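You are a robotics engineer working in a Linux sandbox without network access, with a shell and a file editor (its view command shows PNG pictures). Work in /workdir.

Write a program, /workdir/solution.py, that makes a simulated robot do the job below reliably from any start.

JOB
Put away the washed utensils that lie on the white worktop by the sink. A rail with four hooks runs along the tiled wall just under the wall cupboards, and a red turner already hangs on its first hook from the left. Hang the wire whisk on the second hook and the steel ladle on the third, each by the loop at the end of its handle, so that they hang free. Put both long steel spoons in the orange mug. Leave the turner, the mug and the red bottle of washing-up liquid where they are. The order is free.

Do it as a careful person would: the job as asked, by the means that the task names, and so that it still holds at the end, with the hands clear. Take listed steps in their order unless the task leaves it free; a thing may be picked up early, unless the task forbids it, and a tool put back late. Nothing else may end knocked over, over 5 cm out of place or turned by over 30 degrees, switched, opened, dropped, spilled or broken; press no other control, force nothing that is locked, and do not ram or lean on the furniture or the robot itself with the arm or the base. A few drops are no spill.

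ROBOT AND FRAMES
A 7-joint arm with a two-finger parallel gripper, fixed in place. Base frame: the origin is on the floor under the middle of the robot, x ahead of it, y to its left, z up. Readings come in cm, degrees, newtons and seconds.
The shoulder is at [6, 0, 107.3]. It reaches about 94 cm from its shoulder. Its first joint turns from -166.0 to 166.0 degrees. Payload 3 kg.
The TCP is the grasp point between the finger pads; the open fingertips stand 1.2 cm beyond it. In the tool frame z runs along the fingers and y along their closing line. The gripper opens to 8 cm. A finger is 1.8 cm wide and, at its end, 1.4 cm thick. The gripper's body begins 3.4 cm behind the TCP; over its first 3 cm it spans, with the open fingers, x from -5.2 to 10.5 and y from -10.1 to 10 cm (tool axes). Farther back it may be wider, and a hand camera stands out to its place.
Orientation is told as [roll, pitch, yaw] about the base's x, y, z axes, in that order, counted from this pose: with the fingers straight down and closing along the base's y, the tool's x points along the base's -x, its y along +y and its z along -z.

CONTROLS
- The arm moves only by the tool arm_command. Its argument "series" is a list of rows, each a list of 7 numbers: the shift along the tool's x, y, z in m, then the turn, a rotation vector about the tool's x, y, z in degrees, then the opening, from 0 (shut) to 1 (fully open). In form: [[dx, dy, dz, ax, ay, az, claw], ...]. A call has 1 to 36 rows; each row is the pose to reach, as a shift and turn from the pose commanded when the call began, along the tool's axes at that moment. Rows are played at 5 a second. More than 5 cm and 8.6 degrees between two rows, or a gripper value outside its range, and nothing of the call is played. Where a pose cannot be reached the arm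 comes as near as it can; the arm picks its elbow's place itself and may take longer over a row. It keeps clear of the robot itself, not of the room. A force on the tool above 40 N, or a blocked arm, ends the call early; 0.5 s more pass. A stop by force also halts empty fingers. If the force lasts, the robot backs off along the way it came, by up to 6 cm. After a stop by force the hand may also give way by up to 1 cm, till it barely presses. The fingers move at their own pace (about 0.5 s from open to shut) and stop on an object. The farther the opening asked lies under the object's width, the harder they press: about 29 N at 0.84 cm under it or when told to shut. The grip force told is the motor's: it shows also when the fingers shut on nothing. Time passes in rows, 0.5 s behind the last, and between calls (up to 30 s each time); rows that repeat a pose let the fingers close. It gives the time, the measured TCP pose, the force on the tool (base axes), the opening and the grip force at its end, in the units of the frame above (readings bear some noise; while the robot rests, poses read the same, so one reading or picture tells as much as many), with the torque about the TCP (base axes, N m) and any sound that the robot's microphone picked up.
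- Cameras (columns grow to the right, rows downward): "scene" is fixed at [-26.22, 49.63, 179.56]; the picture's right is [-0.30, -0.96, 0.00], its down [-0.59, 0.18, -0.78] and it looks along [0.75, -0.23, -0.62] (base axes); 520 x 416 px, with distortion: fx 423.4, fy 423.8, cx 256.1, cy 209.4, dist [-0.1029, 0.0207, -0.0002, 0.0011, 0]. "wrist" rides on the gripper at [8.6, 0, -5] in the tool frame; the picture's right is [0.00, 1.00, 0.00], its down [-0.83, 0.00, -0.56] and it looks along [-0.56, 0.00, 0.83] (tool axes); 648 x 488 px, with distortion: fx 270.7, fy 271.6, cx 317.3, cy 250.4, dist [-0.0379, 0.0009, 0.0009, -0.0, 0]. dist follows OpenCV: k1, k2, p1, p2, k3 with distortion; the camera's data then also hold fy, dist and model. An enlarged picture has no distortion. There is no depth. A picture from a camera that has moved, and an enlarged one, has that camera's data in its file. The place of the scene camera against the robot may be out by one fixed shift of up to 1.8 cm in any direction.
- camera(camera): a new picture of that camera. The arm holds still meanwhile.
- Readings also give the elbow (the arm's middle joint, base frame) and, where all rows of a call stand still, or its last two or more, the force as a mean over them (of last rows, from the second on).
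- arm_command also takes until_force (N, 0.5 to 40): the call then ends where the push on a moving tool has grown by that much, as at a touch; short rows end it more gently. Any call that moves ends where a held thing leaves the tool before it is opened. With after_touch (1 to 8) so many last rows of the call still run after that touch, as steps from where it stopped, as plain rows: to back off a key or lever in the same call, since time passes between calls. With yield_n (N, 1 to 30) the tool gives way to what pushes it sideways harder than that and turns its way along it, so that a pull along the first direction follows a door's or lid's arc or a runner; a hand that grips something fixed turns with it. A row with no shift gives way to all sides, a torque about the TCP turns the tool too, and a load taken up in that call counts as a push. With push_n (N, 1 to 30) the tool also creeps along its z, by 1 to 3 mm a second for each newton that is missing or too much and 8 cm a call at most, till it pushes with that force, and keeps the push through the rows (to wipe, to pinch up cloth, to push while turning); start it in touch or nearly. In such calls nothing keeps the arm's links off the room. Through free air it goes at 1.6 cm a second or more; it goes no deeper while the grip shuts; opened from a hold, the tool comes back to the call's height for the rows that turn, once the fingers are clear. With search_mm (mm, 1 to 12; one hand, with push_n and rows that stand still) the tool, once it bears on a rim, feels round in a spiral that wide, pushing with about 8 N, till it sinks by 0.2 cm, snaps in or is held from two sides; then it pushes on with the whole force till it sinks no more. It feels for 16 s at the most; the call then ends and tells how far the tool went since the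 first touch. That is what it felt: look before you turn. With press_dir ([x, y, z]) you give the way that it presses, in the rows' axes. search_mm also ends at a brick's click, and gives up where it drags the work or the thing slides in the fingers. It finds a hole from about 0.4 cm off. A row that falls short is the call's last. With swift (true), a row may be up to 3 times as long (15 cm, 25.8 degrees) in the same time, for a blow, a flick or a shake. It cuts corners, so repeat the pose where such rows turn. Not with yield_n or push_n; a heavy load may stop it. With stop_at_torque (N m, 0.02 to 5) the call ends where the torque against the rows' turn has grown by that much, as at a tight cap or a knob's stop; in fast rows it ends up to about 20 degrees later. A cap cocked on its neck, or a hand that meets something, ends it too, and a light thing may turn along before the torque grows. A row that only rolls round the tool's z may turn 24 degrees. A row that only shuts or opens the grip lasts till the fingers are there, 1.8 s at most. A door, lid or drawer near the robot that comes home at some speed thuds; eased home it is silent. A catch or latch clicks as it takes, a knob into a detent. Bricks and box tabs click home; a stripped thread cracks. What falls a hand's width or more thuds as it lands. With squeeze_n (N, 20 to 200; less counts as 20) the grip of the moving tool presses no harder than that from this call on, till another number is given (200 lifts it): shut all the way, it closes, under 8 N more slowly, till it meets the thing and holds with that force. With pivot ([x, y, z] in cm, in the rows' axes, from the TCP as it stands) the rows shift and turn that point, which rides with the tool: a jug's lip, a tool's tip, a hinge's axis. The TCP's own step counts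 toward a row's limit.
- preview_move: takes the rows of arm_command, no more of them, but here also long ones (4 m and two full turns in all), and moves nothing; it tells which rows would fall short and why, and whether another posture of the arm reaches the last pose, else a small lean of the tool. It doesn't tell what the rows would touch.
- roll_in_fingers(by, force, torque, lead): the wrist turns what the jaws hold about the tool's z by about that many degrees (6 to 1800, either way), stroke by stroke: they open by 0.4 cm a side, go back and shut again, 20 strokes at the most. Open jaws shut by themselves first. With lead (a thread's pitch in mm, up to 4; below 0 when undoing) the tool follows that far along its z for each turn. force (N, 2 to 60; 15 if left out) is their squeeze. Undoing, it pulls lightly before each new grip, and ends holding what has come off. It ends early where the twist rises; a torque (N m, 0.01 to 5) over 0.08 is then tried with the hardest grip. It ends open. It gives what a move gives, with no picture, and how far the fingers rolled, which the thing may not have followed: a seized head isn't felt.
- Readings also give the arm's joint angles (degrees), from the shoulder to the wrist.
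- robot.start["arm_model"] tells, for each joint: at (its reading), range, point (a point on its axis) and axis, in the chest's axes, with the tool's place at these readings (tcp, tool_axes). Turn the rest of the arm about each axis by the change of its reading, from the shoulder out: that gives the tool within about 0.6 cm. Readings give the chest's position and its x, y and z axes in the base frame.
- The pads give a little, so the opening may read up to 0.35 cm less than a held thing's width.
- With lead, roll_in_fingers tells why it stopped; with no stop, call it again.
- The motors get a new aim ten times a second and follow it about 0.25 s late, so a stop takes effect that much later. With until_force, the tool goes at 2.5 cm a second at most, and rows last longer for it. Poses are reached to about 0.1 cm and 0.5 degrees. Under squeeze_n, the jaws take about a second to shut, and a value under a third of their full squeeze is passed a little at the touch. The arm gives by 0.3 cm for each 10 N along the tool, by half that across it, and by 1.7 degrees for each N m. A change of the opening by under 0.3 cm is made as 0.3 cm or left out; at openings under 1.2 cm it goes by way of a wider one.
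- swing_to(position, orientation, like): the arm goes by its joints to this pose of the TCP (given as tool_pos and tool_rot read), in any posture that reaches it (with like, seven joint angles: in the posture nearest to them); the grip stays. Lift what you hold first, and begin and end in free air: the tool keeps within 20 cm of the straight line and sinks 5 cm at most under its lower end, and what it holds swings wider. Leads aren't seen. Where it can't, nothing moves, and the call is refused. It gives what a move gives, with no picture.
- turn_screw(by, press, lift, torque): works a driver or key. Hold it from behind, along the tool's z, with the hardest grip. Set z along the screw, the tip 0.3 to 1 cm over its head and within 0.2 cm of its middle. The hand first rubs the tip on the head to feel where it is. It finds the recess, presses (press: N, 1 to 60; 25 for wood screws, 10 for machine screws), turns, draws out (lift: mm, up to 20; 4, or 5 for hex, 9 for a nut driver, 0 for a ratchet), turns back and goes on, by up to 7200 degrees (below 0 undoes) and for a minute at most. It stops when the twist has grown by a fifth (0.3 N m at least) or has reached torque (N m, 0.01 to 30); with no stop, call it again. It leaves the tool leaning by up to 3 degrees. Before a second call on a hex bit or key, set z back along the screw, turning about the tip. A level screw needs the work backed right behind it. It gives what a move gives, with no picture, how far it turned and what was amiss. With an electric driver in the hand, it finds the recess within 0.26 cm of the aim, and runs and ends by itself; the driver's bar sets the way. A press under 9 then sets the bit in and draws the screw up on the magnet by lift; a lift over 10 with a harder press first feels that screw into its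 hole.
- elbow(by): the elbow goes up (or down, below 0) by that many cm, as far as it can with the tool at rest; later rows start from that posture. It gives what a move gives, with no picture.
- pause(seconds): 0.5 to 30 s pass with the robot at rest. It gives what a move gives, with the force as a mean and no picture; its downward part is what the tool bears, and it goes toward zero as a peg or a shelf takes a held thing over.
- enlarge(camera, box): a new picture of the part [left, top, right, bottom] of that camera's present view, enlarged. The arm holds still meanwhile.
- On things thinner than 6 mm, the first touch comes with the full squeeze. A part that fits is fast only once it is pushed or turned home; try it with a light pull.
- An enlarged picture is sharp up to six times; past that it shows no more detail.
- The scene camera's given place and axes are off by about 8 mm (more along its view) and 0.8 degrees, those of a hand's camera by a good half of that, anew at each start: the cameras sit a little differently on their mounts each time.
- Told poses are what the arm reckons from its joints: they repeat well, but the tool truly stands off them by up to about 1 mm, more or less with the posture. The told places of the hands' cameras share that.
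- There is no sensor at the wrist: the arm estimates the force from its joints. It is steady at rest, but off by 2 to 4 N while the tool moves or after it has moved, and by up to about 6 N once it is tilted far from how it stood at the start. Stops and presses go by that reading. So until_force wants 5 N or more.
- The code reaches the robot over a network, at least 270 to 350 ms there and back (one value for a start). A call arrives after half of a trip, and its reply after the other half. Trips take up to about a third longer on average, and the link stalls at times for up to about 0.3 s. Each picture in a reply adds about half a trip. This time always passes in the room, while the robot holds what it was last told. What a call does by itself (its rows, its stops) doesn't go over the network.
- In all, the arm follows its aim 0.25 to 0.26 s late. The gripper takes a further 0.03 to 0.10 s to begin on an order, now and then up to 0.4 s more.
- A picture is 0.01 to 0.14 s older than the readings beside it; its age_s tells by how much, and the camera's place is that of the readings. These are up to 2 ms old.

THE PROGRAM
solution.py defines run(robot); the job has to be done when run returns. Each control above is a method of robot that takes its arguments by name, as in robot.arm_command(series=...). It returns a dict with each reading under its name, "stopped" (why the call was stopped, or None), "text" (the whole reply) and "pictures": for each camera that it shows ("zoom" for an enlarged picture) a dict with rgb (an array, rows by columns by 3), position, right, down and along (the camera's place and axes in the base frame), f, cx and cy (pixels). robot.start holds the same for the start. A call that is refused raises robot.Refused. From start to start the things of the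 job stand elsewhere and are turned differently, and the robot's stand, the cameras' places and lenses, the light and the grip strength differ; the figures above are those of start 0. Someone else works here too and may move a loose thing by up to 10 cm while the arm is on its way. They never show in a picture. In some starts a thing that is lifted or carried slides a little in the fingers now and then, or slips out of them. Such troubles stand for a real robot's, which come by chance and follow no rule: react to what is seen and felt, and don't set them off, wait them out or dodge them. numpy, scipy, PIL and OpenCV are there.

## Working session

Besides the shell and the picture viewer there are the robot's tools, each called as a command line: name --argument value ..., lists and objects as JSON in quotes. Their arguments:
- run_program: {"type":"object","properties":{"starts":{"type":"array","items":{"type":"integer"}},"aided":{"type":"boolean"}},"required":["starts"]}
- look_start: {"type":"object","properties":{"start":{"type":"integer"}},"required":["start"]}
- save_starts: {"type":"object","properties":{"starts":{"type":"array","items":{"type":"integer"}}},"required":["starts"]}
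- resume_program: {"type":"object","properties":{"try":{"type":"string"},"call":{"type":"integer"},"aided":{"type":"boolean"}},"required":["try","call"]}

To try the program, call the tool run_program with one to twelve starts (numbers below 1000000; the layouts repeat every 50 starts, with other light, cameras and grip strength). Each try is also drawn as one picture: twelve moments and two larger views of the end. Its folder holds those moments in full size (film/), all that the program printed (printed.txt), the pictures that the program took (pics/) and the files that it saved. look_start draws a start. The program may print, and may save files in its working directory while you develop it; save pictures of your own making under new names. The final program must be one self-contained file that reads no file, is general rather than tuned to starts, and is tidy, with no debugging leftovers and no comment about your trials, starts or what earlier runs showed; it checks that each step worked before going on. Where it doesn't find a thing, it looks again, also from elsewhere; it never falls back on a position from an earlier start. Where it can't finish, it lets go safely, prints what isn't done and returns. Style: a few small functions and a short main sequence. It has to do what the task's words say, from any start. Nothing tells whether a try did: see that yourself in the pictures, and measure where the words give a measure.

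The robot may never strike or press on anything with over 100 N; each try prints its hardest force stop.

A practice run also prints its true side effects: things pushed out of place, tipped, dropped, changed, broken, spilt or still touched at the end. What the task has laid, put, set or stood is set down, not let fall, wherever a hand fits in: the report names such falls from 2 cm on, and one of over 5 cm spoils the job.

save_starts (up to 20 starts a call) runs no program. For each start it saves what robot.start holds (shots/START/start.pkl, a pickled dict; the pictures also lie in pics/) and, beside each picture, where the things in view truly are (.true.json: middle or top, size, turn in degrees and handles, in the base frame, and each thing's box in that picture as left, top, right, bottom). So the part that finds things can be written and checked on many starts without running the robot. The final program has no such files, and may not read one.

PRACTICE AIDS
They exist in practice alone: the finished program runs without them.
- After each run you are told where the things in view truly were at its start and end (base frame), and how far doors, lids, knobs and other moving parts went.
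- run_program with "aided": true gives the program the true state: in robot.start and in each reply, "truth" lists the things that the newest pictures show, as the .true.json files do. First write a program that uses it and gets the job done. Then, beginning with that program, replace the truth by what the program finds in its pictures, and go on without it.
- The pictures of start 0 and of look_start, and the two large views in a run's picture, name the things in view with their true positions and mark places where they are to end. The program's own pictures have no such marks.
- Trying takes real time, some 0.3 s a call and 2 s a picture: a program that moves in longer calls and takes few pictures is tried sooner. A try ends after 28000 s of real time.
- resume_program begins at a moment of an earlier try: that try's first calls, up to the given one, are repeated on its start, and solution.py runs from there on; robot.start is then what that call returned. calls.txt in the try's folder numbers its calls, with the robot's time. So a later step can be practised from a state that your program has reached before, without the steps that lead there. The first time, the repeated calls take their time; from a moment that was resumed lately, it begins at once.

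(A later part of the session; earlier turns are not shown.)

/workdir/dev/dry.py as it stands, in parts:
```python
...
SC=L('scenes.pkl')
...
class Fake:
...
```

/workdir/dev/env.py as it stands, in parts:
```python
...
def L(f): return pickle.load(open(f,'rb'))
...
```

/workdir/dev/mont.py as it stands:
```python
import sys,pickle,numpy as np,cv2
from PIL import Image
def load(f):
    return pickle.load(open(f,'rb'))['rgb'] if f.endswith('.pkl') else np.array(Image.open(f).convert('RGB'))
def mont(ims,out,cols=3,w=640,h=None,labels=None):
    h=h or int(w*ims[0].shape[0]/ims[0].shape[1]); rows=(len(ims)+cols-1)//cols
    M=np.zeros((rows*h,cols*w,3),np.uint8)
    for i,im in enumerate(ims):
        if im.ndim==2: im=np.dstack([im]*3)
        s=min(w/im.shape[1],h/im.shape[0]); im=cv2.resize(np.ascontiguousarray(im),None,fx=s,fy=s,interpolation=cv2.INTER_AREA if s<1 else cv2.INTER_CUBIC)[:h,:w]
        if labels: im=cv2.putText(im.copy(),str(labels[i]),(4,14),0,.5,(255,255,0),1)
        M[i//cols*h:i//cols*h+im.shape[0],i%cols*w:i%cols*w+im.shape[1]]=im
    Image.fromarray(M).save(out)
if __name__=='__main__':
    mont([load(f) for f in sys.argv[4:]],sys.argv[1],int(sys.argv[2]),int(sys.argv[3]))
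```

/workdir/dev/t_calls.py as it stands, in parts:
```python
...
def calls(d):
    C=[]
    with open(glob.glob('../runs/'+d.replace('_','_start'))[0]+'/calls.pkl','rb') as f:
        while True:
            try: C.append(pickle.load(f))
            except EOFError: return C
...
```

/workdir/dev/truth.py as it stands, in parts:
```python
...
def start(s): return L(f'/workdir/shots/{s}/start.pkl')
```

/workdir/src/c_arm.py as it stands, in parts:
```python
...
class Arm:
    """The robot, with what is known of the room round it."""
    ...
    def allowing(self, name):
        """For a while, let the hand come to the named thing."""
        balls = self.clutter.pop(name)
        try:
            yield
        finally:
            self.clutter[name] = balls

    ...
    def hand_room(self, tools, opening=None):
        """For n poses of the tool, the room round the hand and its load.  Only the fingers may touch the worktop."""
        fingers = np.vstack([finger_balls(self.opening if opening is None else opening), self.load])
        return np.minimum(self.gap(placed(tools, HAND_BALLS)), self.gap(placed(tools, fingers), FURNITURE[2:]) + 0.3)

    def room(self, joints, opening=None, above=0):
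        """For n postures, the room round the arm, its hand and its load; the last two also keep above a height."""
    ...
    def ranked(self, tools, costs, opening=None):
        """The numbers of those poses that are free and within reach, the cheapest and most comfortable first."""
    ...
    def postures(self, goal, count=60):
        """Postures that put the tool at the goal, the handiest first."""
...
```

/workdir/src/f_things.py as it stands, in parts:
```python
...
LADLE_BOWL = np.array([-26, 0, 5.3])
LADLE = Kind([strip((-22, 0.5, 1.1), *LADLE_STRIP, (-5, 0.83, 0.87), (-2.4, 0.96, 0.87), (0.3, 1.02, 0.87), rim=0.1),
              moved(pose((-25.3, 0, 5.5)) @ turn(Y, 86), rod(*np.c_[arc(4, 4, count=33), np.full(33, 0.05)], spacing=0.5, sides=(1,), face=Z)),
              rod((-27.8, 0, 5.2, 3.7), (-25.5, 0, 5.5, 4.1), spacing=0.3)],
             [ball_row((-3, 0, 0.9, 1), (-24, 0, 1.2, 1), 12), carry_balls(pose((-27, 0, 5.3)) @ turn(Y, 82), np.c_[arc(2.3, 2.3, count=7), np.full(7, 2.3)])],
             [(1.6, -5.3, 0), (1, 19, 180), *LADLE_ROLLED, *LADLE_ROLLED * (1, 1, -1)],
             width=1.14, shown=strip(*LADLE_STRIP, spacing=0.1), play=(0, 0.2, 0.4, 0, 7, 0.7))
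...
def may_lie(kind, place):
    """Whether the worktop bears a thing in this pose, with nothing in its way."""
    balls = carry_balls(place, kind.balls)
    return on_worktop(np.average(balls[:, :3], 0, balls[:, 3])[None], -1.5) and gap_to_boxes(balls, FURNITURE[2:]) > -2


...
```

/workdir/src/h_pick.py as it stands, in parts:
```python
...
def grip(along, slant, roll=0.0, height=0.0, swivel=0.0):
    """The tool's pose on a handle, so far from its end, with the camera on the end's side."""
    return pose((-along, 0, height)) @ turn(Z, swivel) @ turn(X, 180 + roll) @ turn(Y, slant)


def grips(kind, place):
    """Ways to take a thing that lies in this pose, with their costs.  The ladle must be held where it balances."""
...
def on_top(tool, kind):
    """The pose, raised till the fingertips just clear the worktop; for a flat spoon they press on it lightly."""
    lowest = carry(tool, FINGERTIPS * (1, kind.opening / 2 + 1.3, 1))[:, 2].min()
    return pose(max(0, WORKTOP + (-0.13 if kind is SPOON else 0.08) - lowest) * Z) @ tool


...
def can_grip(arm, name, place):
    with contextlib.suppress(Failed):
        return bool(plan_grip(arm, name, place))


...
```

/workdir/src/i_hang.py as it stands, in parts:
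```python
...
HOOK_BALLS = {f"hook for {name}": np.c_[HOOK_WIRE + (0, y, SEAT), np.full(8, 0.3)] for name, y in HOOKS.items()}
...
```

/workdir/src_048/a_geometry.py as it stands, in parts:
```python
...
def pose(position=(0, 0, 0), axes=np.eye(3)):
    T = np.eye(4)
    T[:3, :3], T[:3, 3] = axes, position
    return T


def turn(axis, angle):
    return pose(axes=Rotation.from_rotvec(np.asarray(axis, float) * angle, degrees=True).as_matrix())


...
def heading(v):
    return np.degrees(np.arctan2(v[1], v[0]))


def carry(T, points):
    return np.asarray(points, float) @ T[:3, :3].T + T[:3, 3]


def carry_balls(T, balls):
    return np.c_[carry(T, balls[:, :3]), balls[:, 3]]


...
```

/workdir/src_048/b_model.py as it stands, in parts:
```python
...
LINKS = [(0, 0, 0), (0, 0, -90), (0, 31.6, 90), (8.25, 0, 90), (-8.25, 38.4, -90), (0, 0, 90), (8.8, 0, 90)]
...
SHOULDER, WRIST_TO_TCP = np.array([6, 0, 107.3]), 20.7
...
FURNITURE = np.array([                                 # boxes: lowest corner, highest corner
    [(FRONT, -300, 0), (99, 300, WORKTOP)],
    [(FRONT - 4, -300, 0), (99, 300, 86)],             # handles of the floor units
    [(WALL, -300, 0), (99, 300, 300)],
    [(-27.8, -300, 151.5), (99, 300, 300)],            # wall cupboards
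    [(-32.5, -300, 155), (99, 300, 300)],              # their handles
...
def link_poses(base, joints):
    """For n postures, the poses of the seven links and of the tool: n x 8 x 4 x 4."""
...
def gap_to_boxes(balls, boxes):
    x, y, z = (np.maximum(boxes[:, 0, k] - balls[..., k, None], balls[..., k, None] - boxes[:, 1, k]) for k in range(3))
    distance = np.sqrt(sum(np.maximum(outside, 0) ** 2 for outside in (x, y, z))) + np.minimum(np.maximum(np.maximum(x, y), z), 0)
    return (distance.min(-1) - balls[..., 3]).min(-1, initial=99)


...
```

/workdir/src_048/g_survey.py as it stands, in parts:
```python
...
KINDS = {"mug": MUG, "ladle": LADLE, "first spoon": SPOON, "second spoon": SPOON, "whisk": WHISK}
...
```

```bash
cd /workdir; tail -n 62 src/j_mug.py; head -n 16 src/k_job.py; cat build.sh sum.sh dev/ed.py dev/bal.py dev/drop2.py
```

```text
    return [looking, above, inside, bottom]


def plan_standing(arm, mug, towards):
    """The best attitude in which to put a spoon into the mug, to lean about the way wished, and the posture to begin in."""
    options = list(itertools.product(range(0, 360, 15), (6, 15, 24, 30), (0, -30, 30, -60, 60, -90, 90, -135, 135, 180)))
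    ways = [mug_way(mug, arm.held, *option) for option in options]
    outwards = unit(mug[:3, 3] - carry(arm.base, SHOULDER))
    costs = np.array([abs(lean - 24) / 10 + abs(roll) / 60 - way[1][:3, 2] @ outwards for (_, lean, roll), way in zip(options, ways)])
    costs += [(((direction - heading(towards) + 180) % 360 - 180) / 50) ** 2 for direction, _, _ in options]
    costs += gap_to_boxes(placed(np.array([leaning_in(mug, option[0], 36) for option in options]), SPOON.balls), FURNITURE[2:]) < 0.5
    costs += [np.clip(FRONT + 8 - carry(way[0] @ arm.held, -12 * X)[0], 0, 10) / 4 for way in ways]        # it is not to be held over the floor
    order = arm.emptied().ranked([way[3] for way in ways], costs, 3)
    order = [k for k in order if arm.gap(placed(np.array([ways[k][0], *glide(*ways[k][:2], 4, 15)]), arm.load)).min() > 0.5]
    number, joints = arm.emptied().plan([ways[k] for k in order], 3, 6)
    note("mug plan", options[order[number]], number, joints)
    return options[order[number]], joints


def leaning_in(mug, direction, lean):
    """The pose of a spoon that stands in the mug and leans on its rim."""
    return pose(mug[:3, 3]) @ turn(Z, direction) @ pose(3.4 * X) @ attitude(0, 90 - lean, 0) @ pose((20.9 - MUG_DEPTH / np.cos(np.radians(lean))) * X)


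def stand_in_mug(arm, mug, towards):
    """Lower the held spoon into the mug and take the hand away; gives the poses of the mug and the spoon."""
    name = arm.holding
    option, joints = plan_standing(arm, mug, towards)
    arm.travel(joints)
    see_held(arm)
    mug = look_closely(arm, "mug", mug)
    looking, above, inside, bottom = mug_way(mug, arm.held, *option)
    arm.move(above)
    for aside in (0, 0.8, -0.8):
        shift = pose(aside * turn(Z, option[0])[:3, 1])
        arm.move(shift @ inside, shift @ bottom, step=0.4, until_force=10)
        note("lowered", aside, (arm.tool - bottom)[2, 3], arm.reading["ft_force"], arm.reading["stopped"], arm.width)
        if (arm.tool - bottom)[2, 3] < 2.5:
            break
        arm.move(pose(2 * Z) @ arm.aim, step=0.7)
    else:
        arm.move(above, looking, step=1.5)
        raise Failed(f"the {name} would not go into the mug")
    check_grip(arm, name)
    place = leaning_in(mug, option[0], 36)
    arm.clutter[name] = carry_balls(place, SPOON.balls)
    arm.release([1.7] * 4, 6)                          # a finger that opens wider can pin the spoon to the rim
    return mug, place


def see_standing(arm, mug):
    """The pose of a spoon that stands in the mug, if one is seen there from above or else from a side."""
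    poses = np.array([leaning_in(mug, direction, lean) for direction in range(0, 360, 2) for lean in (28, 32, 36, 40)])
    for aside in (0, 10):
        look_down(arm, mug[:3, 3], 38, aside * Y)
        view = arm.look(mug[:3, 3] + 4 * Z, 10)
        guess = poses[match([view], STICKING_OUT, poses, 1.5, 1, 6).argmax()]
        place, score = fit([view], STICKING_OUT, guess, (0.3, 0.4, 0.3, 0, 2, 2), flipped=1, toll=0.01)
        note("stands", score, heading(place[:3, 0]), as_six(between(guess, place)), view.index)
        if score > 0.5:
            return place
    return None


# ---------------------------------------------------------------- the job

ROUNDS = 24


def put_on_hook(arm, name, places, stowed):
    plan_grip(arm, name, places[name])
    hook = find_hook(arm, name)
    pick(arm, name, places.pop(name))
    stowed[name] = hook
    hang(arm, hook)
    if not see_hanging(arm, name):
        raise Failed(f"the {name} is not on its hook")

#!/bin/sh
cd /workdir; cat src/[a-y]_*.py dev/dbg.py dev/$1.py > solution.py; python -c "import ast;ast.parse(open('/workdir/solution.py').read())"; python -m pyflakes solution.py 2>/dev/null | head
#!/bin/sh
n=${1:-$(ls /workdir/runs | tail -1 | cut -c1-3)}
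for d in /workdir/runs/${n}_*; do echo "== $(basename $d) $(tail -1 $d/log.txt | cut -d' ' -f1) $(tail -1 $d/printed.txt | cut -c1-100)"; grep "FAILED\|refused\|lay down\|STOP\|TRUE moved\|TRUE.*\] \[.*\] *\[" $d/log.txt | cut -c1-200; done
def sub(f,a,b):
    f='/workdir/src/'+f; s=open(f).read(); assert s.count(a)==1,(f,a,s.count(a)); open(f,'w').write(s.replace(a,b))
def cut(f,a,b,new):
    f='/workdir/src/'+f; s=open(f).read(); i=s.index(a); j=s.index(b,i) if b else len(s); open(f,'w').write(s[:i]+new+s[j:])

def run(robot):
    global grips
    class Proxy:
        def __init__(s,r): s.r=r; s.start=dict(r.pause(seconds=0.5)); s.start['pictures']=r.camera(camera='wrist')['pictures']
        def __getattr__(s,n): return getattr(s.r,n)
    robot=Proxy(robot)
    arm=Arm(robot); arm.base=np.array([[0.7062360306138322, 0.7079764608112455, 0.0, -86.2093198348307], [-0.707976460811246, 0.7062360306138322, 0.0, -14.875632808230534], [0.0, 0.0, 0.9999999999999996, 0.0], [0.0, 0.0, 0.0, 1.0]]); arm.mount=np.array([[0.9999961792597231, 0.002764320161722313, -5.7511339641553e-20, -0.10233570444478199], [-0.0027643201617223124, 0.9999961792597226, -1.6467332628560322e-17, -0.3417673031221392], [2.7900230810297116e-19, -1.9173411361563065e-17, 1.0000000000000002, 0.09311837435846781], [0.0, 0.0, 0.0, 1.0]]); arm.clutter.update(HOOK_BALLS)
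    arm.clutter['whisk']=carry_balls(pose((0,0,SEAT))@hanging('whisk',-1),WHISK.balls)
    hook=pose((0.19,-10.05,142.44)); old=grips
    for k, along in enumerate((19.3,18.5,20,17.5,19.3,20)):
        grips=lambda kind,place: [(abs(sw)/5,grip(along,-3,0,0.87+(along-17.5)*0.043,sw)) for sw in (-8,0,8)]
        try:
            free_hand(arm)
            places=survey(arm,{'whisk':0},SURVEYS[0][:3])
            if 'ladle' not in places: continue
            note('ALONG',along)
            pick(arm,'ladle',places.pop('ladle'))
            entries = [((90 - rise) / 10 + (twist / 10) ** 2 + ((swing - 10) / 20) ** 2, attitude(side * twist, rise, side * 90, swing))
               for side in (1, -1) for twist in (0, -6, -12) for rise in range(45, 81, 5) for swing in (0, 10, 20, 30)]
            exits = [((90 - rise) / 10 + (twist / 20) ** 2 + ((swing - 10) / 10) ** 2, attitude(side * twist, rise, side * 90, swing))
               for side in (1, -1) for twist in (0, -10, -20, -30) for rise in range(40, 81, 5) for swing in (5, 10, 15, 20)]
            entry, leaving, joints = plan_hanging(arm, hook, ladle_way, entries, exits)
            count, joints = arm.go_along(joints, LEAD_IN @ arm.tool_for(hook @ ladle_way(entry)[0]))
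            arm.travel(joints); see_held(arm)
        except (Failed, robot.Refused) as trouble:
            note("FAILED", trouble)

_rl=right_ladle
def right_ladle(arm,place):
    p=_rl(arm,place); truth_of('ladle'); return p
def run(robot):
    arm=Arm(robot); arm.base=np.array([[0.7088440057133651, 0.7053652781107327, 0.0, -86.67680731361975], [-0.7053652781107326, 0.708844005713365, 0.0, -10.19086919642681], [0.0, 0.0, 1.0000000000000004, 0.0], [0.0, 0.0, 0.0, 1.0]]); arm.mount=np.array([[0.9999991090387534, 0.0013348863994253237, 0.0, 0.0948747060441975], [-0.0013348863994253266, 0.9999991090387528, 0.0, 0.3892028930911349], [6.683412740342002e-19, -5.262181109063493e-17, 1.0, 0.6419389346767456], [0.0, 0.0, 0.0, 1.0]]); arm.clutter.update(HOOK_BALLS)
    sign=1
    for k, roll in enumerate((-45,75,-90,115,-65,0)):
        try:
            free_hand(arm)
            places=survey(arm,{},SURVEYS[k%2]); truth_of('ladle')
            if 'ladle' not in places: continue
            note('ROLL',roll_of(places['ladle']))
            pick(arm,'ladle',places.pop('ladle'))
            if not roll: break
            ways=[]
            for h in (98,101,104,107,110):
              for yaw in (0,20,-20,45,-45):
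                tool=arm.tool_for(pose((-33,-27,h))@turn(Z,yaw)@turn(X,sign*roll)@pose(15*X))
                ways.append([pose(6*Z)@tool,tool])
            ways=[ways[i] for i in arm.ranked([w[1] for w in ways],np.arange(len(ways))/2,3)]
            n,joints=arm.plan(ways,3,5); arm.travel(joints); arm.move(ways[n][1])
            note('DROP',sign*roll,(arm.tool@arm.held)[:3,3])
            arm.release([3,3,3],5)
        except (Failed, robot.Refused) as trouble:
            note("FAILED", trouble)
```

```bash
cd /workdir/dev; V=1 ./py dry.py 9 10 2>&1 | cut -c1-220 | head -60
```

```text
hook whisk 1 [  0.    0.  142.3] 
loop 1 [-39.66 -16.13  91.98] 17.0 
down [ 0. -0. -0.  0.  0. -0.] 0 None
grip 2.08 0
plan 15 [array([-86., -39.,   6.]), array([-60., -78., -11.])] [  88.41  -28.41    0.86  139.29 -106.36   87.28 -142.17]
lead 6
hook again 1 [0. 0. 0.] 
lowered -0.1 [-1.48  0.07  1.  ] 0 None
tug [-1.63 -0.02  0.94] 0 touch
swung 0 None
hangs whisk 1.0 0
FAILED the arm can't get there
hangs whisk 1.0 0
FAILED the arm can't get there
hangs whisk 1.0 0
FAILED the arm can't get there
hangs whisk 1.0 0
slide first spoon [4.6  3.86 0.  ] [  -9.     -0.      0.98  127.28 -127.28   -0.  ] 1
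slid 0 None
down [ 0.  0. -0. -0.  0.  0.] 0 None
grip 0.82 0
mug plan (240, 24, 30) 1 [  32.31  -41.9   -16.51  148.42  -47.71   61.6  -100.38]
lowered 0 0.0013080638049984827 0 None 0.82
stands 1 -119.99482762657982 [  -7.59   -8.11   10.99 -101.82    4.84  -63.62] 0
slide second spoon [-11.28   4.1    0.  ] [-17.91   0.     1.22 177.27   0.    31.26] 0
slid 0 None
down [ 0.  0. -0.  0.  0.  0.] 0 None
grip 0.82 0
mug plan (240, 24, 30) 2 [  33.18  -42.06  -17.15  148.35  -48.19   62.01 -100.03]
lowered 0 0.0012924559516562795 0 None 0.82
stands 1 -119.99428325707841 [  -7.59   -8.11   10.99 -101.81    4.84  -63.62] 0
FAILED the arm can't get there
hangs whisk 1.0 0
stands 1 -119.99428325707841 [  -7.59   -8.11   10.99 -101.81    4.84  -63.62] 0
9  20s 211 calls ['whisk', 'first spoon', 'second spoon'] {} ['lead 6', "FAILED the arm can't get there", "FAILED the arm can't get there", "FAILED the arm can't get there", 'slide first spoon', 'slide second spoon', "FA
```

```bash
cd /workdir/dev; cat env.py; cat > t_9.py <<'E'
from dry import *
P,base=L('lastP.pkl')
arm=Arm(Fake(L('/workdir/shots/9/start.pkl'),base,P)); arm.base=base
for n,T in P.items():
    print(n,T[:3,3].round(1),round(heading(T[:3,0])))
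    arm.clutter[n]=carry_balls(T,KINDS[n].balls)
print('shoulder',carry(base,SHOULDER))
place=P['ladle']; kind=LADLE
print('bowl',carry(place,LADLE_BOWL))
for drop in ([],['whisk'],['whisk','first spoon','second spoon']):
    a=copy.copy(arm); a.clutter={k:v for k,v in arm.clutter.items() if k not in drop and k!='ladle'}
    costs, tools = zip(*[(cost, on_top(place @ hold, kind)) for cost, hold in grips(kind, place)])
    print(drop,a.hand_room(np.array(tools),kind.opening).round(1), a.ranked(tools,costs,kind.opening))
    tools=np.array(tools)
    wrist = tools[:, :3, 3] - WRIST_TO_TCP * tools[:, :3, 2] - carry(a.base, SHOULDER)
    print(np.hypot((wrist * tools[:, :3, 2]).sum(1), np.linalg.norm(np.cross(wrist, tools[:, :3, 2]), axis=1) - LINKS[6][0]).round(1))
    print([len(a.postures(t)) for t in tools],[ (a.room(a.postures(t),kind.opening).max().round(1) if len(a.postures(t)) else None) for t in tools])
E
./py t_9.py; ls /workdir/runs | grep -E "start(9|59|109)$"
```

```text
import sys,glob,pickle,json,time,types
sys.path.insert(0,'/workdir/dev')
from mont import mont
for _f in sorted(glob.glob('/workdir/src/[a-y]_*.py')): exec(compile(open(_f).read(),_f,'exec'))
np.set_printoptions(precision=2,suppress=True,linewidth=200)
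def L(f): return pickle.load(open(f,'rb'))
def things0(s):
    T={}
    for c in ('scene','wrist'):
        for t in json.load(open(f'/workdir/shots/{s}/pics/000_{c}.true.json'))['things']:
            T[(t['name'],tuple(t.get('centre',[0])))]=t
    return list(T.values())
def true_kitchen(ts):
    for t in ts:
        if 'hook' in t['name'] and 'top' in t:
            K=pose((*t['top'][:2],0))@turn(Z,t['yaw']+90)
            return K@pose(10*Y) if 'third' in t['name'] else K
def fake_arm(start): return Arm(types.SimpleNamespace(start=start))
def draw(view,outline,T,im=None,col=(0,255,0),rad=1):
    im=np.clip(view.rgb,0,255).astype(np.uint8) if im is None else im
    P=carry(T,outline[:,:3]); t=outline[:,3:6]@T[:3,:3].T
    P=P+unit(np.cross(t,P-view.pose[:3,3]))*outline[:,6:7]
    for p in view.project(P)[0]:
        if np.abs(p).max()<3000: cv2.circle(im,(int(p[0]*16),int(p[1]*16)),int(rad*16),col,-1,cv2.LINE_AA,4)
    return im
def load_run(d):
    arm=fake_arm(L(d+'/start.pkl')); vs=[]
    for f in sorted(glob.glob(d+'/view*.pkl')):
        r=L(f); p=r['pic']; p['rgb']=cv2.imdecode(p['rgb'],1); arm.reading=r['reading']; arm.base=r['base']; arm.mount=r['mount']
        v=View(arm,p); v.tag=r['tag']; v.reading=r['reading']; v.base0=r['base']; v.mount0=r['mount']; vs.append(v)
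    return arm,vs
def rectv(view,T,xr,yr,ppc=60,gain=1,grid=1):
    xs=np.arange(xr[0],xr[1],1/ppc); ys=np.arange(yr[1],yr[0],-1/ppc)
    P=carry(T,np.stack([*np.meshgrid(xs,ys),np.zeros((len(ys),len(xs)))],-1))
    im=np.clip(view.sample(view.rgb,P)*float(gain),0,255).astype(np.uint8); ov=im.copy()
    if grid:
      for x in np.arange(np.ceil(xr[0]/grid)*grid,xr[1],grid):
        A=int(round((x-xr[0])*ppc)); cv2.line(ov,(A,0),(A,im.shape[0]),(0,255,255),1)
        for o in (im,ov): cv2.putText(o,'%g'%x,(A+2,12),0,.4,(255,0,0),1)
      for y in np.arange(np.ceil(yr[0]/grid)*grid,yr[1],grid):
        B=int(round((yr[1]-y)*ppc)); cv2.line(ov,(0,B),(im.shape[1],B),(0,255,255),1)
        for o in (im,ov): cv2.putText(o,'%g'%y,(2,B-2),0,.4,(255,0,0),1)
    return cv2.addWeighted(im,.7,ov,.3,0)
def note(*a): print(*a)
def view_ids(v): return ''
first spoon [-50.  -59.5  91.3] -85
mug [-46.7 -69.8 100.3] 147
whisk [-39.7 -16.1  92. ] -167
ladle [-28.6 -24.9  92.6] 15
second spoon [-29.6 -59.4  91.3] -94
shoulder [-77.22 -29.27 107.3 ]
bowl [-54.12 -31.75  95.48]
[] [4.3 4.4 4.4 4.3 4.4 4.4 4.4 4.4 4.4 4.4 4.3 4.4 4.4 4.3 4.4] [np.int64(6), np.int64(1), np.int64(11), np.int64(8), np.int64(9), np.int64(3), np.int64(13), np.int64(4), np.int64(14)]
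[21.2 23.5 20.7 22.8 22.3 21.1 23.4 20.7 22.7 22.3 21.1 23.2 20.7 22.7 22.3]
[0, 19, 0, 23, 21, 0, 36, 0, 36, 40, 0, 44, 0, 38, 36] [None, np.float64(-8.5), None, np.float64(-13.9), np.float64(-17.8), None, np.float64(-8.8), None, np.float64(-14.0), np.float64(-17.9), None, np.float64(-9.6), None, np.float64(-14.0), np.float64(-16.2)]
['whisk'] [4.3 4.4 4.4 4.3 4.4 4.4 4.4 4.4 4.4 4.4 4.3 4.4 4.4 4.3 4.4] [np.int64(6), np.int64(1), np.int64(11), np.int64(8), np.int64(9), np.int64(3), np.int64(13), np.int64(4), np.int64(14)]
[21.2 23.5 20.7 22.8 22.3 21.1 23.4 20.7 22.7 22.3 21.1 23.2 20.7 22.7 22.3]
[0, 19, 0, 19, 21, 0, 38, 0, 42, 35, 0, 40, 0, 36, 44] [None, np.float64(-8.5), None, np.float64(-13.9), np.float64(-17.8), None, np.float64(-8.8), None, np.float64(-14.0), np.float64(-17.9), None, np.float64(-9.6), None, np.float64(-14.0), np.float64(-16.2)]
['whisk', 'first spoon', 'second spoon'] [4.3 4.4 4.4 4.3 4.4 4.4 4.4 4.4 4.4 4.4 4.3 4.4 4.4 4.3 4.4] [np.int64(6), np.int64(1), np.int64(11), np.int64(8), np.int64(9), np.int64(3), np.int64(13), np.int64(4), np.int64(14)]
[21.2 23.5 20.7 22.8 22.3 21.1 23.4 20.7 22.7 22.3 21.1 23.2 20.7 22.7 22.3]
[0, 20, 0, 21, 16, 0, 44, 0, 41, 38, 0, 43, 0, 37, 37] [None, np.float64(-8.5), None, np.float64(-13.9), np.float64(-17.8), None, np.float64(-8.8), None, np.float64(-14.0), np.float64(-17.9), None, np.float64(-9.6), None, np.float64(-14.0), np.float64(-16.2)]
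025_start9
032_start59
038_start109
```

```bash
cd /workdir; grep -n "ladle\|FAILED" runs/038_start109/log.txt | cut -c1-200 | head -20; cat >> dev/t_9.py <<'E'
a=copy.copy(arm); a.clutter={k:v for k,v in arm.clutter.items() if k!='ladle'}
for along,slant in ((19.2,-3),(19.2,-9),(19.2,-15),(19.2,5),(19.2,10),(17.5,-3),(16.8,0),(15,0)):
    t=on_top(place@grip(along,slant,0,0.12+.043*along,0),LADLE)
    q=a.postures(t,300)
    if not len(q): print(along,slant,'none'); continue
    r=a.room(q,3); k=r.argmax(); print(along,slant,len(q),r[k].round(1),q[k].round(0),link_poses(base,q[k])[0,3,2,2].round(2),a.hand_room(t[None],3))
for s in (9,59,109):
    import glob
    for d in glob.glob(f'/workdir/runs/*_start{s}'):
        try:
            f=open(d+'/calls.pkl','rb'); cs=[]
            while True:
                try: cs.append(pickle.load(f))
                except EOFError: break
            c=[c for c in cs if c['who']=='close_on' and 1.0<c['gripper_width']<1.3]
            print(d,carry(cs[-1]['base'],SHOULDER),[ (np.round(x['joint angles']),carry(x['base'],x['tool_pos'])) for x in c[:1]])
        except Exception as e: print(d,e)
E
cd dev; ./py t_9.py | tail -12
```

```text
5:[22/75] spot ladle 0.48 [-28.79 -25.06] 15.73
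9:[22/96] spot ladle 0.48 [-28.8  -25.06] 15.74
33:[212/566] hook ladle 0.95 [ -0.04  -9.9  142.32] [21, 22]
34:[233/610] close ladle 0.96 [ 0.08  0.22 -0.01 -0.03 -0.   -0.35] 0.00 23
35:[244/633] close ladle 0.87 [-0.    0.05  0.    0.    0.    0.02] 0.00 24
39:[253/656] held ladle 1.06 [ 0.    0.16  0.01 -0.   -0.65  0.48] 1.11 25
41:[276/729] held ladle 0.90 [-0.   -0.03 -0.15  0.    0.59 -0.33] 1.11 26
42:[281/743]    TRUE in hand thread_ladle [ 2.85 -0.15 -3.33  8.7  -0.06 -1.23] [-0.11 -0.07 -0.16 -0.05 -0.01 -0.32]
44:[285/757] held ladle 0.99 [-0.   -0.04 -0.18 -0.   -4.86  0.9 ] 1.11 27
47:[312/826] hangs ladle 0.56 28
58:[363/944] FAILED the arm stopped: stopped in row 1: the force on the tool passed its limit at 45 N (the readings are from after the stop); the commanded pose is now the measured one
60:[384/994] hangs ladle 0.70 33
97:[563/1432] hangs ladle 0.93 53
[0, 20, 0, 21, 16, 0, 44, 0, 41, 38, 0, 43, 0, 37, 37] [None, np.float64(-8.5), None, np.float64(-13.9), np.float64(-17.8), None, np.float64(-8.8), None, np.float64(-14.0), np.float64(-17.9), None, np.float64(-9.6), None, np.float64(-14.0), np.float64(-16.2)]
19.2 -3 none
19.2 -9 187 -8.8 [  99.  -51.  -64.  166.  -54.   61. -157.] -0.7 [4.42]
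19.2 -15 244 3.6 [  58.  -25.  -14.  166.  -11.   48. -187.] -0.1 [3.54]
19.2 5 none
19.2 10 88 3.7 [ 96. -15. -48. 152. 160. -25.   5.] -0.2 [3.75]
17.5 -3 182 -14.0 [ -78.   57.  110.  166.  -63.   60. -152.] -0.78 [4.41]
16.8 0 194 -17.9 [ 104.  -63.  -73.  166.  -70.   63. -149.] -0.85 [4.44]
15 0 198 3.1 [  93.  -36.  -58.  166.  -48.   40. -162.] -0.5 [4.44]
/workdir/runs/025_start9 [Errno 2] No such file or directory: '/workdir/runs/025_start9/calls.pkl'
/workdir/runs/032_start59 [-77.29 -29.42 107.3 ] [(array([  55.,  -27.,  -14.,  169.,  -11.,   41., -189.]), array([-46.74, -30.25,  92.36]))]
/workdir/runs/038_start109 [-77.31 -29.57 107.3 ] [(array([  62.,  -25.,  -20.,  167.,  -14.,   41., -185.]), array([-45.65, -29.43,  92.36]))]
```

```bash
cd /workdir/dev; cat > t_r.py <<'E'
from env import *
s=L('/workdir/shots/9/start.pkl'); print([j['range'] for j in s['arm_model']['joints']] if 'joints' in s['arm_model'] else s['arm_model'])
import glob
mx=[]
for d in sorted(glob.glob('/workdir/runs/0[34]*')):
    try: f=open(d+'/calls.pkl','rb')
    except: continue
    cs=[]
    while True:
        try: cs.append(pickle.load(f))
        except Exception: break
    q=np.array([c['joint angles'] for c in cs])
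    if len(q): mx.append((q[:,3].max(),d[-14:],cs[q[:,3].argmax()]['who']))
print(sorted(mx)[::-1][:15])
E
./py t_r.py; grep -h refused /workdir/runs/04*/log.txt | cut -c1-230 | head -20
```

```text
{'at': [0.05, -24.64, 0.37, 75.28, 0.26, 129.3, 0.59], 'range': [[-164.0, 164.0], [-99.0, 99.0], [-164.0, 164.0], [6.0, 174.0], [-164.0, 164.0], [-33.0, 179.0], [-209.0, 119.0]], 'point': [[6.0, 0.0, 0.0], [6.0, 0.0, 0.0], [-7.17, -0.01, 28.72], [0.33, 0.05, 32.16], [24.79, 0.29, 62.89], [24.79, 0.29, 62.89], [33.6, 0.39, 52.2]], 'axis': [[0.0, 0.0, 1.0], [-0.0008, 1.0, 0.0], [-0.4169, -0.0004, 0.909], [-0.0067, 1.0, -0.0027], [0.7732, 0.0068, 0.6341], [-0.0096, 1.0, 0.0009], [0.0009, 0.0009, -1.0]], 'slides': [False, False, False, False, False, False, False], 'tcp': [33.6, 0.39, 42.2], 'tool_axes': [[-1.0, 0.0007, -0.0009], [0.0007, 1.0, 0.0009], [0.0009, 0.0009, -1.0]]}
[(np.float64(169.1), 'ns/032_start59', 'close_on'), (np.float64(168.2), 'ns/035_start67', 'free_hand'), (np.float64(167.9), 'ns/037_start67', 'free_hand'), (np.float64(167.4), 'ns/031_start64', 'slide_clear'), (np.float64(167.3), 's/038_start109', 'close_on'), (np.float64(167.2), 's/048_start114', 'slide_clear'), (np.float64(166.1), 's/048_start101', 'close_on'), (np.float64(165.8), 'ns/032_start51', 'close_on'), (np.float64(164.9), 'ns/040_start88', 'close_on'), (np.float64(164.6), 's/048_start110', 'right_ladle'), (np.float64(164.2), 'ns/040_start80', 'come_to_hook'), (np.float64(164.2), 'ns/034_start67', 'run'), (np.float64(163.9), 'ns/032_start60', 'close_on'), (np.float64(163.0), 'ns/045_start89', 'right_ladle'), (np.float64(162.7), 'ns/032_start56', 'close_on')]
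```

```bash
cd /workdir/dev; cat > t_map.py <<'E'
from dry import *
import env
kindname=sys.argv[1]; kind=KINDS[kindname]
rng=np.random.default_rng(1); bad=0; n=0
for i in range(int(sys.argv[2])):
    s=rng.integers(40); base,P=SC[s]
    arm=Arm(Fake(L(f'/workdir/shots/{s}/start.pkl'),base,P)); arm.base=base; arm.clutter=dict(HOOK_BALLS)
    while True:
        T=pose((rng.uniform(-54,-8),rng.uniform(-50,-9),0))@turn(Z,rng.uniform(0,360))@pose(19*X)@kind.rests[0]
        b=carry_balls(T,kind.balls)
        if may_lie(kind,T) and gap_to_boxes(b,FURNITURE[2:])>0: break
    arm.clutter[kindname]=b; n+=1
    if not can_grip(arm,kindname,T):
        bad+=1
        with arm.allowing(kindname):
            tools=np.array([on_top(T@h,kind) for c,h in grips(kind,T)])
            print(s,'grip at',carry(T,-19*X)[:2].round(),'heading',round(heading(T[:3,0])),'from shoulder',(carry(T,-19*X)-carry(base,SHOULDER))[:2].round(),'room',arm.hand_room(tools,3).max().round(1),flush=True)
print(bad,'of',n)
E
(./py t_map.py ladle 150 > /tmp/m1.txt) ; cat /tmp/m1.txt
```

```text
24 grip at [-15. -29.] heading -176 from shoulder [ 76. -28.] room 4.4
39 grip at [-47. -16.] heading -114 from shoulder [30.  3.] room 4.4
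34 grip at [-54. -24.] heading -101 from shoulder [29. -4.] room 4.4
1 grip at [-13. -33.] heading -148 from shoulder [69.  2.] room 0.9
19 grip at [-53. -22.] heading -29 from shoulder [ 24. -13.] room 4.4
22 grip at [-49. -24.] heading 137 from shoulder [28.  5.] room 4.4
34 grip at [-29. -42.] heading -1 from shoulder [ 53. -23.] room 0.1
13 grip at [-22. -29.] heading 28 from shoulder [ 60. -15.] room 4.4
36 grip at [-31. -41.] heading 48 from shoulder [46. -2.] room -0.9
36 grip at [-35. -38.] heading -55 from shoulder [42.  1.] room 4.0
15 grip at [ -9. -24.] heading -110 from shoulder [78. -5.] room 3.0
14 grip at [-53. -38.] heading 0 from shoulder [24.  1.] room 4.4
15 grip at [-15. -25.] heading -70 from shoulder [72. -6.] room 3.8
10 grip at [-53. -32.] heading 134 from shoulder [25. 16.] room 4.4
5 grip at [-29. -32.] heading -15 from shoulder [48. -1.] room 4.4
11 grip at [-17. -23.] heading -56 from shoulder [70. -8.] room 4.3
1 grip at [-36. -49.] heading 29 from shoulder [ 46. -15.] room 1.7
7 grip at [-35. -31.] heading -42 from shoulder [ 52. -12.] room 4.4
8 grip at [-39. -49.] heading -63 from shoulder [ 41. -35.] room 4.4
18 grip at [-14. -33.] heading 30 from shoulder [ 78. -32.] room 1.2
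13 grip at [-11. -24.] heading 42 from shoulder [ 71. -10.] room 1.6
6 grip at [-33. -46.] heading -133 from shoulder [ 45. -27.] room 0.5
10 grip at [-44. -44.] heading -6 from shoulder [33.  4.] room 4.4
19 grip at [-52. -16.] heading -67 from shoulder [26. -7.] room 4.4
24 grip at [-11. -23.] heading 58 from shoulder [ 80. -22.] room 4.4
24 grip at [-25. -34.] heading -5 from shoulder [ 67. -33.] room 0.3
16 grip at [-41. -38.] heading -19 from shoulder [ 41. -13.] room 4.4
38 grip at [-35. -36.] heading -9 from shoulder [42. -6.] room 4.4
12 grip at [-24. -27.] heading -47 from shoulder [63. -8.] room 4.4
15 grip at [-28. -33.] heading -30 from shoulder [ 59. -13.] room 4.4
14 grip at [-54. -43.] heading -101 from shoulder [23. -5.] room 4.4
37 grip at [-36. -38.] heading -13 from shoulder [ 41. -29.] room 3.2
10 grip at [-12. -13.] heading 35 from shoulder [65. 35.] room 4.4
9 grip at [-21. -27.] heading -76 from shoulder [56.  3.] room 4.4
27 grip at [-31. -41.] heading 34 from shoulder [ 51. -36.] room 0.1
17 grip at [-12. -24.] heading -7 from shoulder [ 70. -10.] room 4.1
38 grip at [-50. -23.] heading 133 from shoulder [27.  6.] room 4.4
11 grip at [-12. -15.] heading -28 from shoulder [75. -0.] room 4.4
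9 grip at [-49. -29.] heading -52 from shoulder [28.  1.] room 4.4
1 grip at [-34. -50.] heading 76 from shoulder [ 48. -15.] room -0.9
23 grip at [-49. -29.] heading -75 from shoulder [ 28. -10.] room 4.4
41 of 150
```

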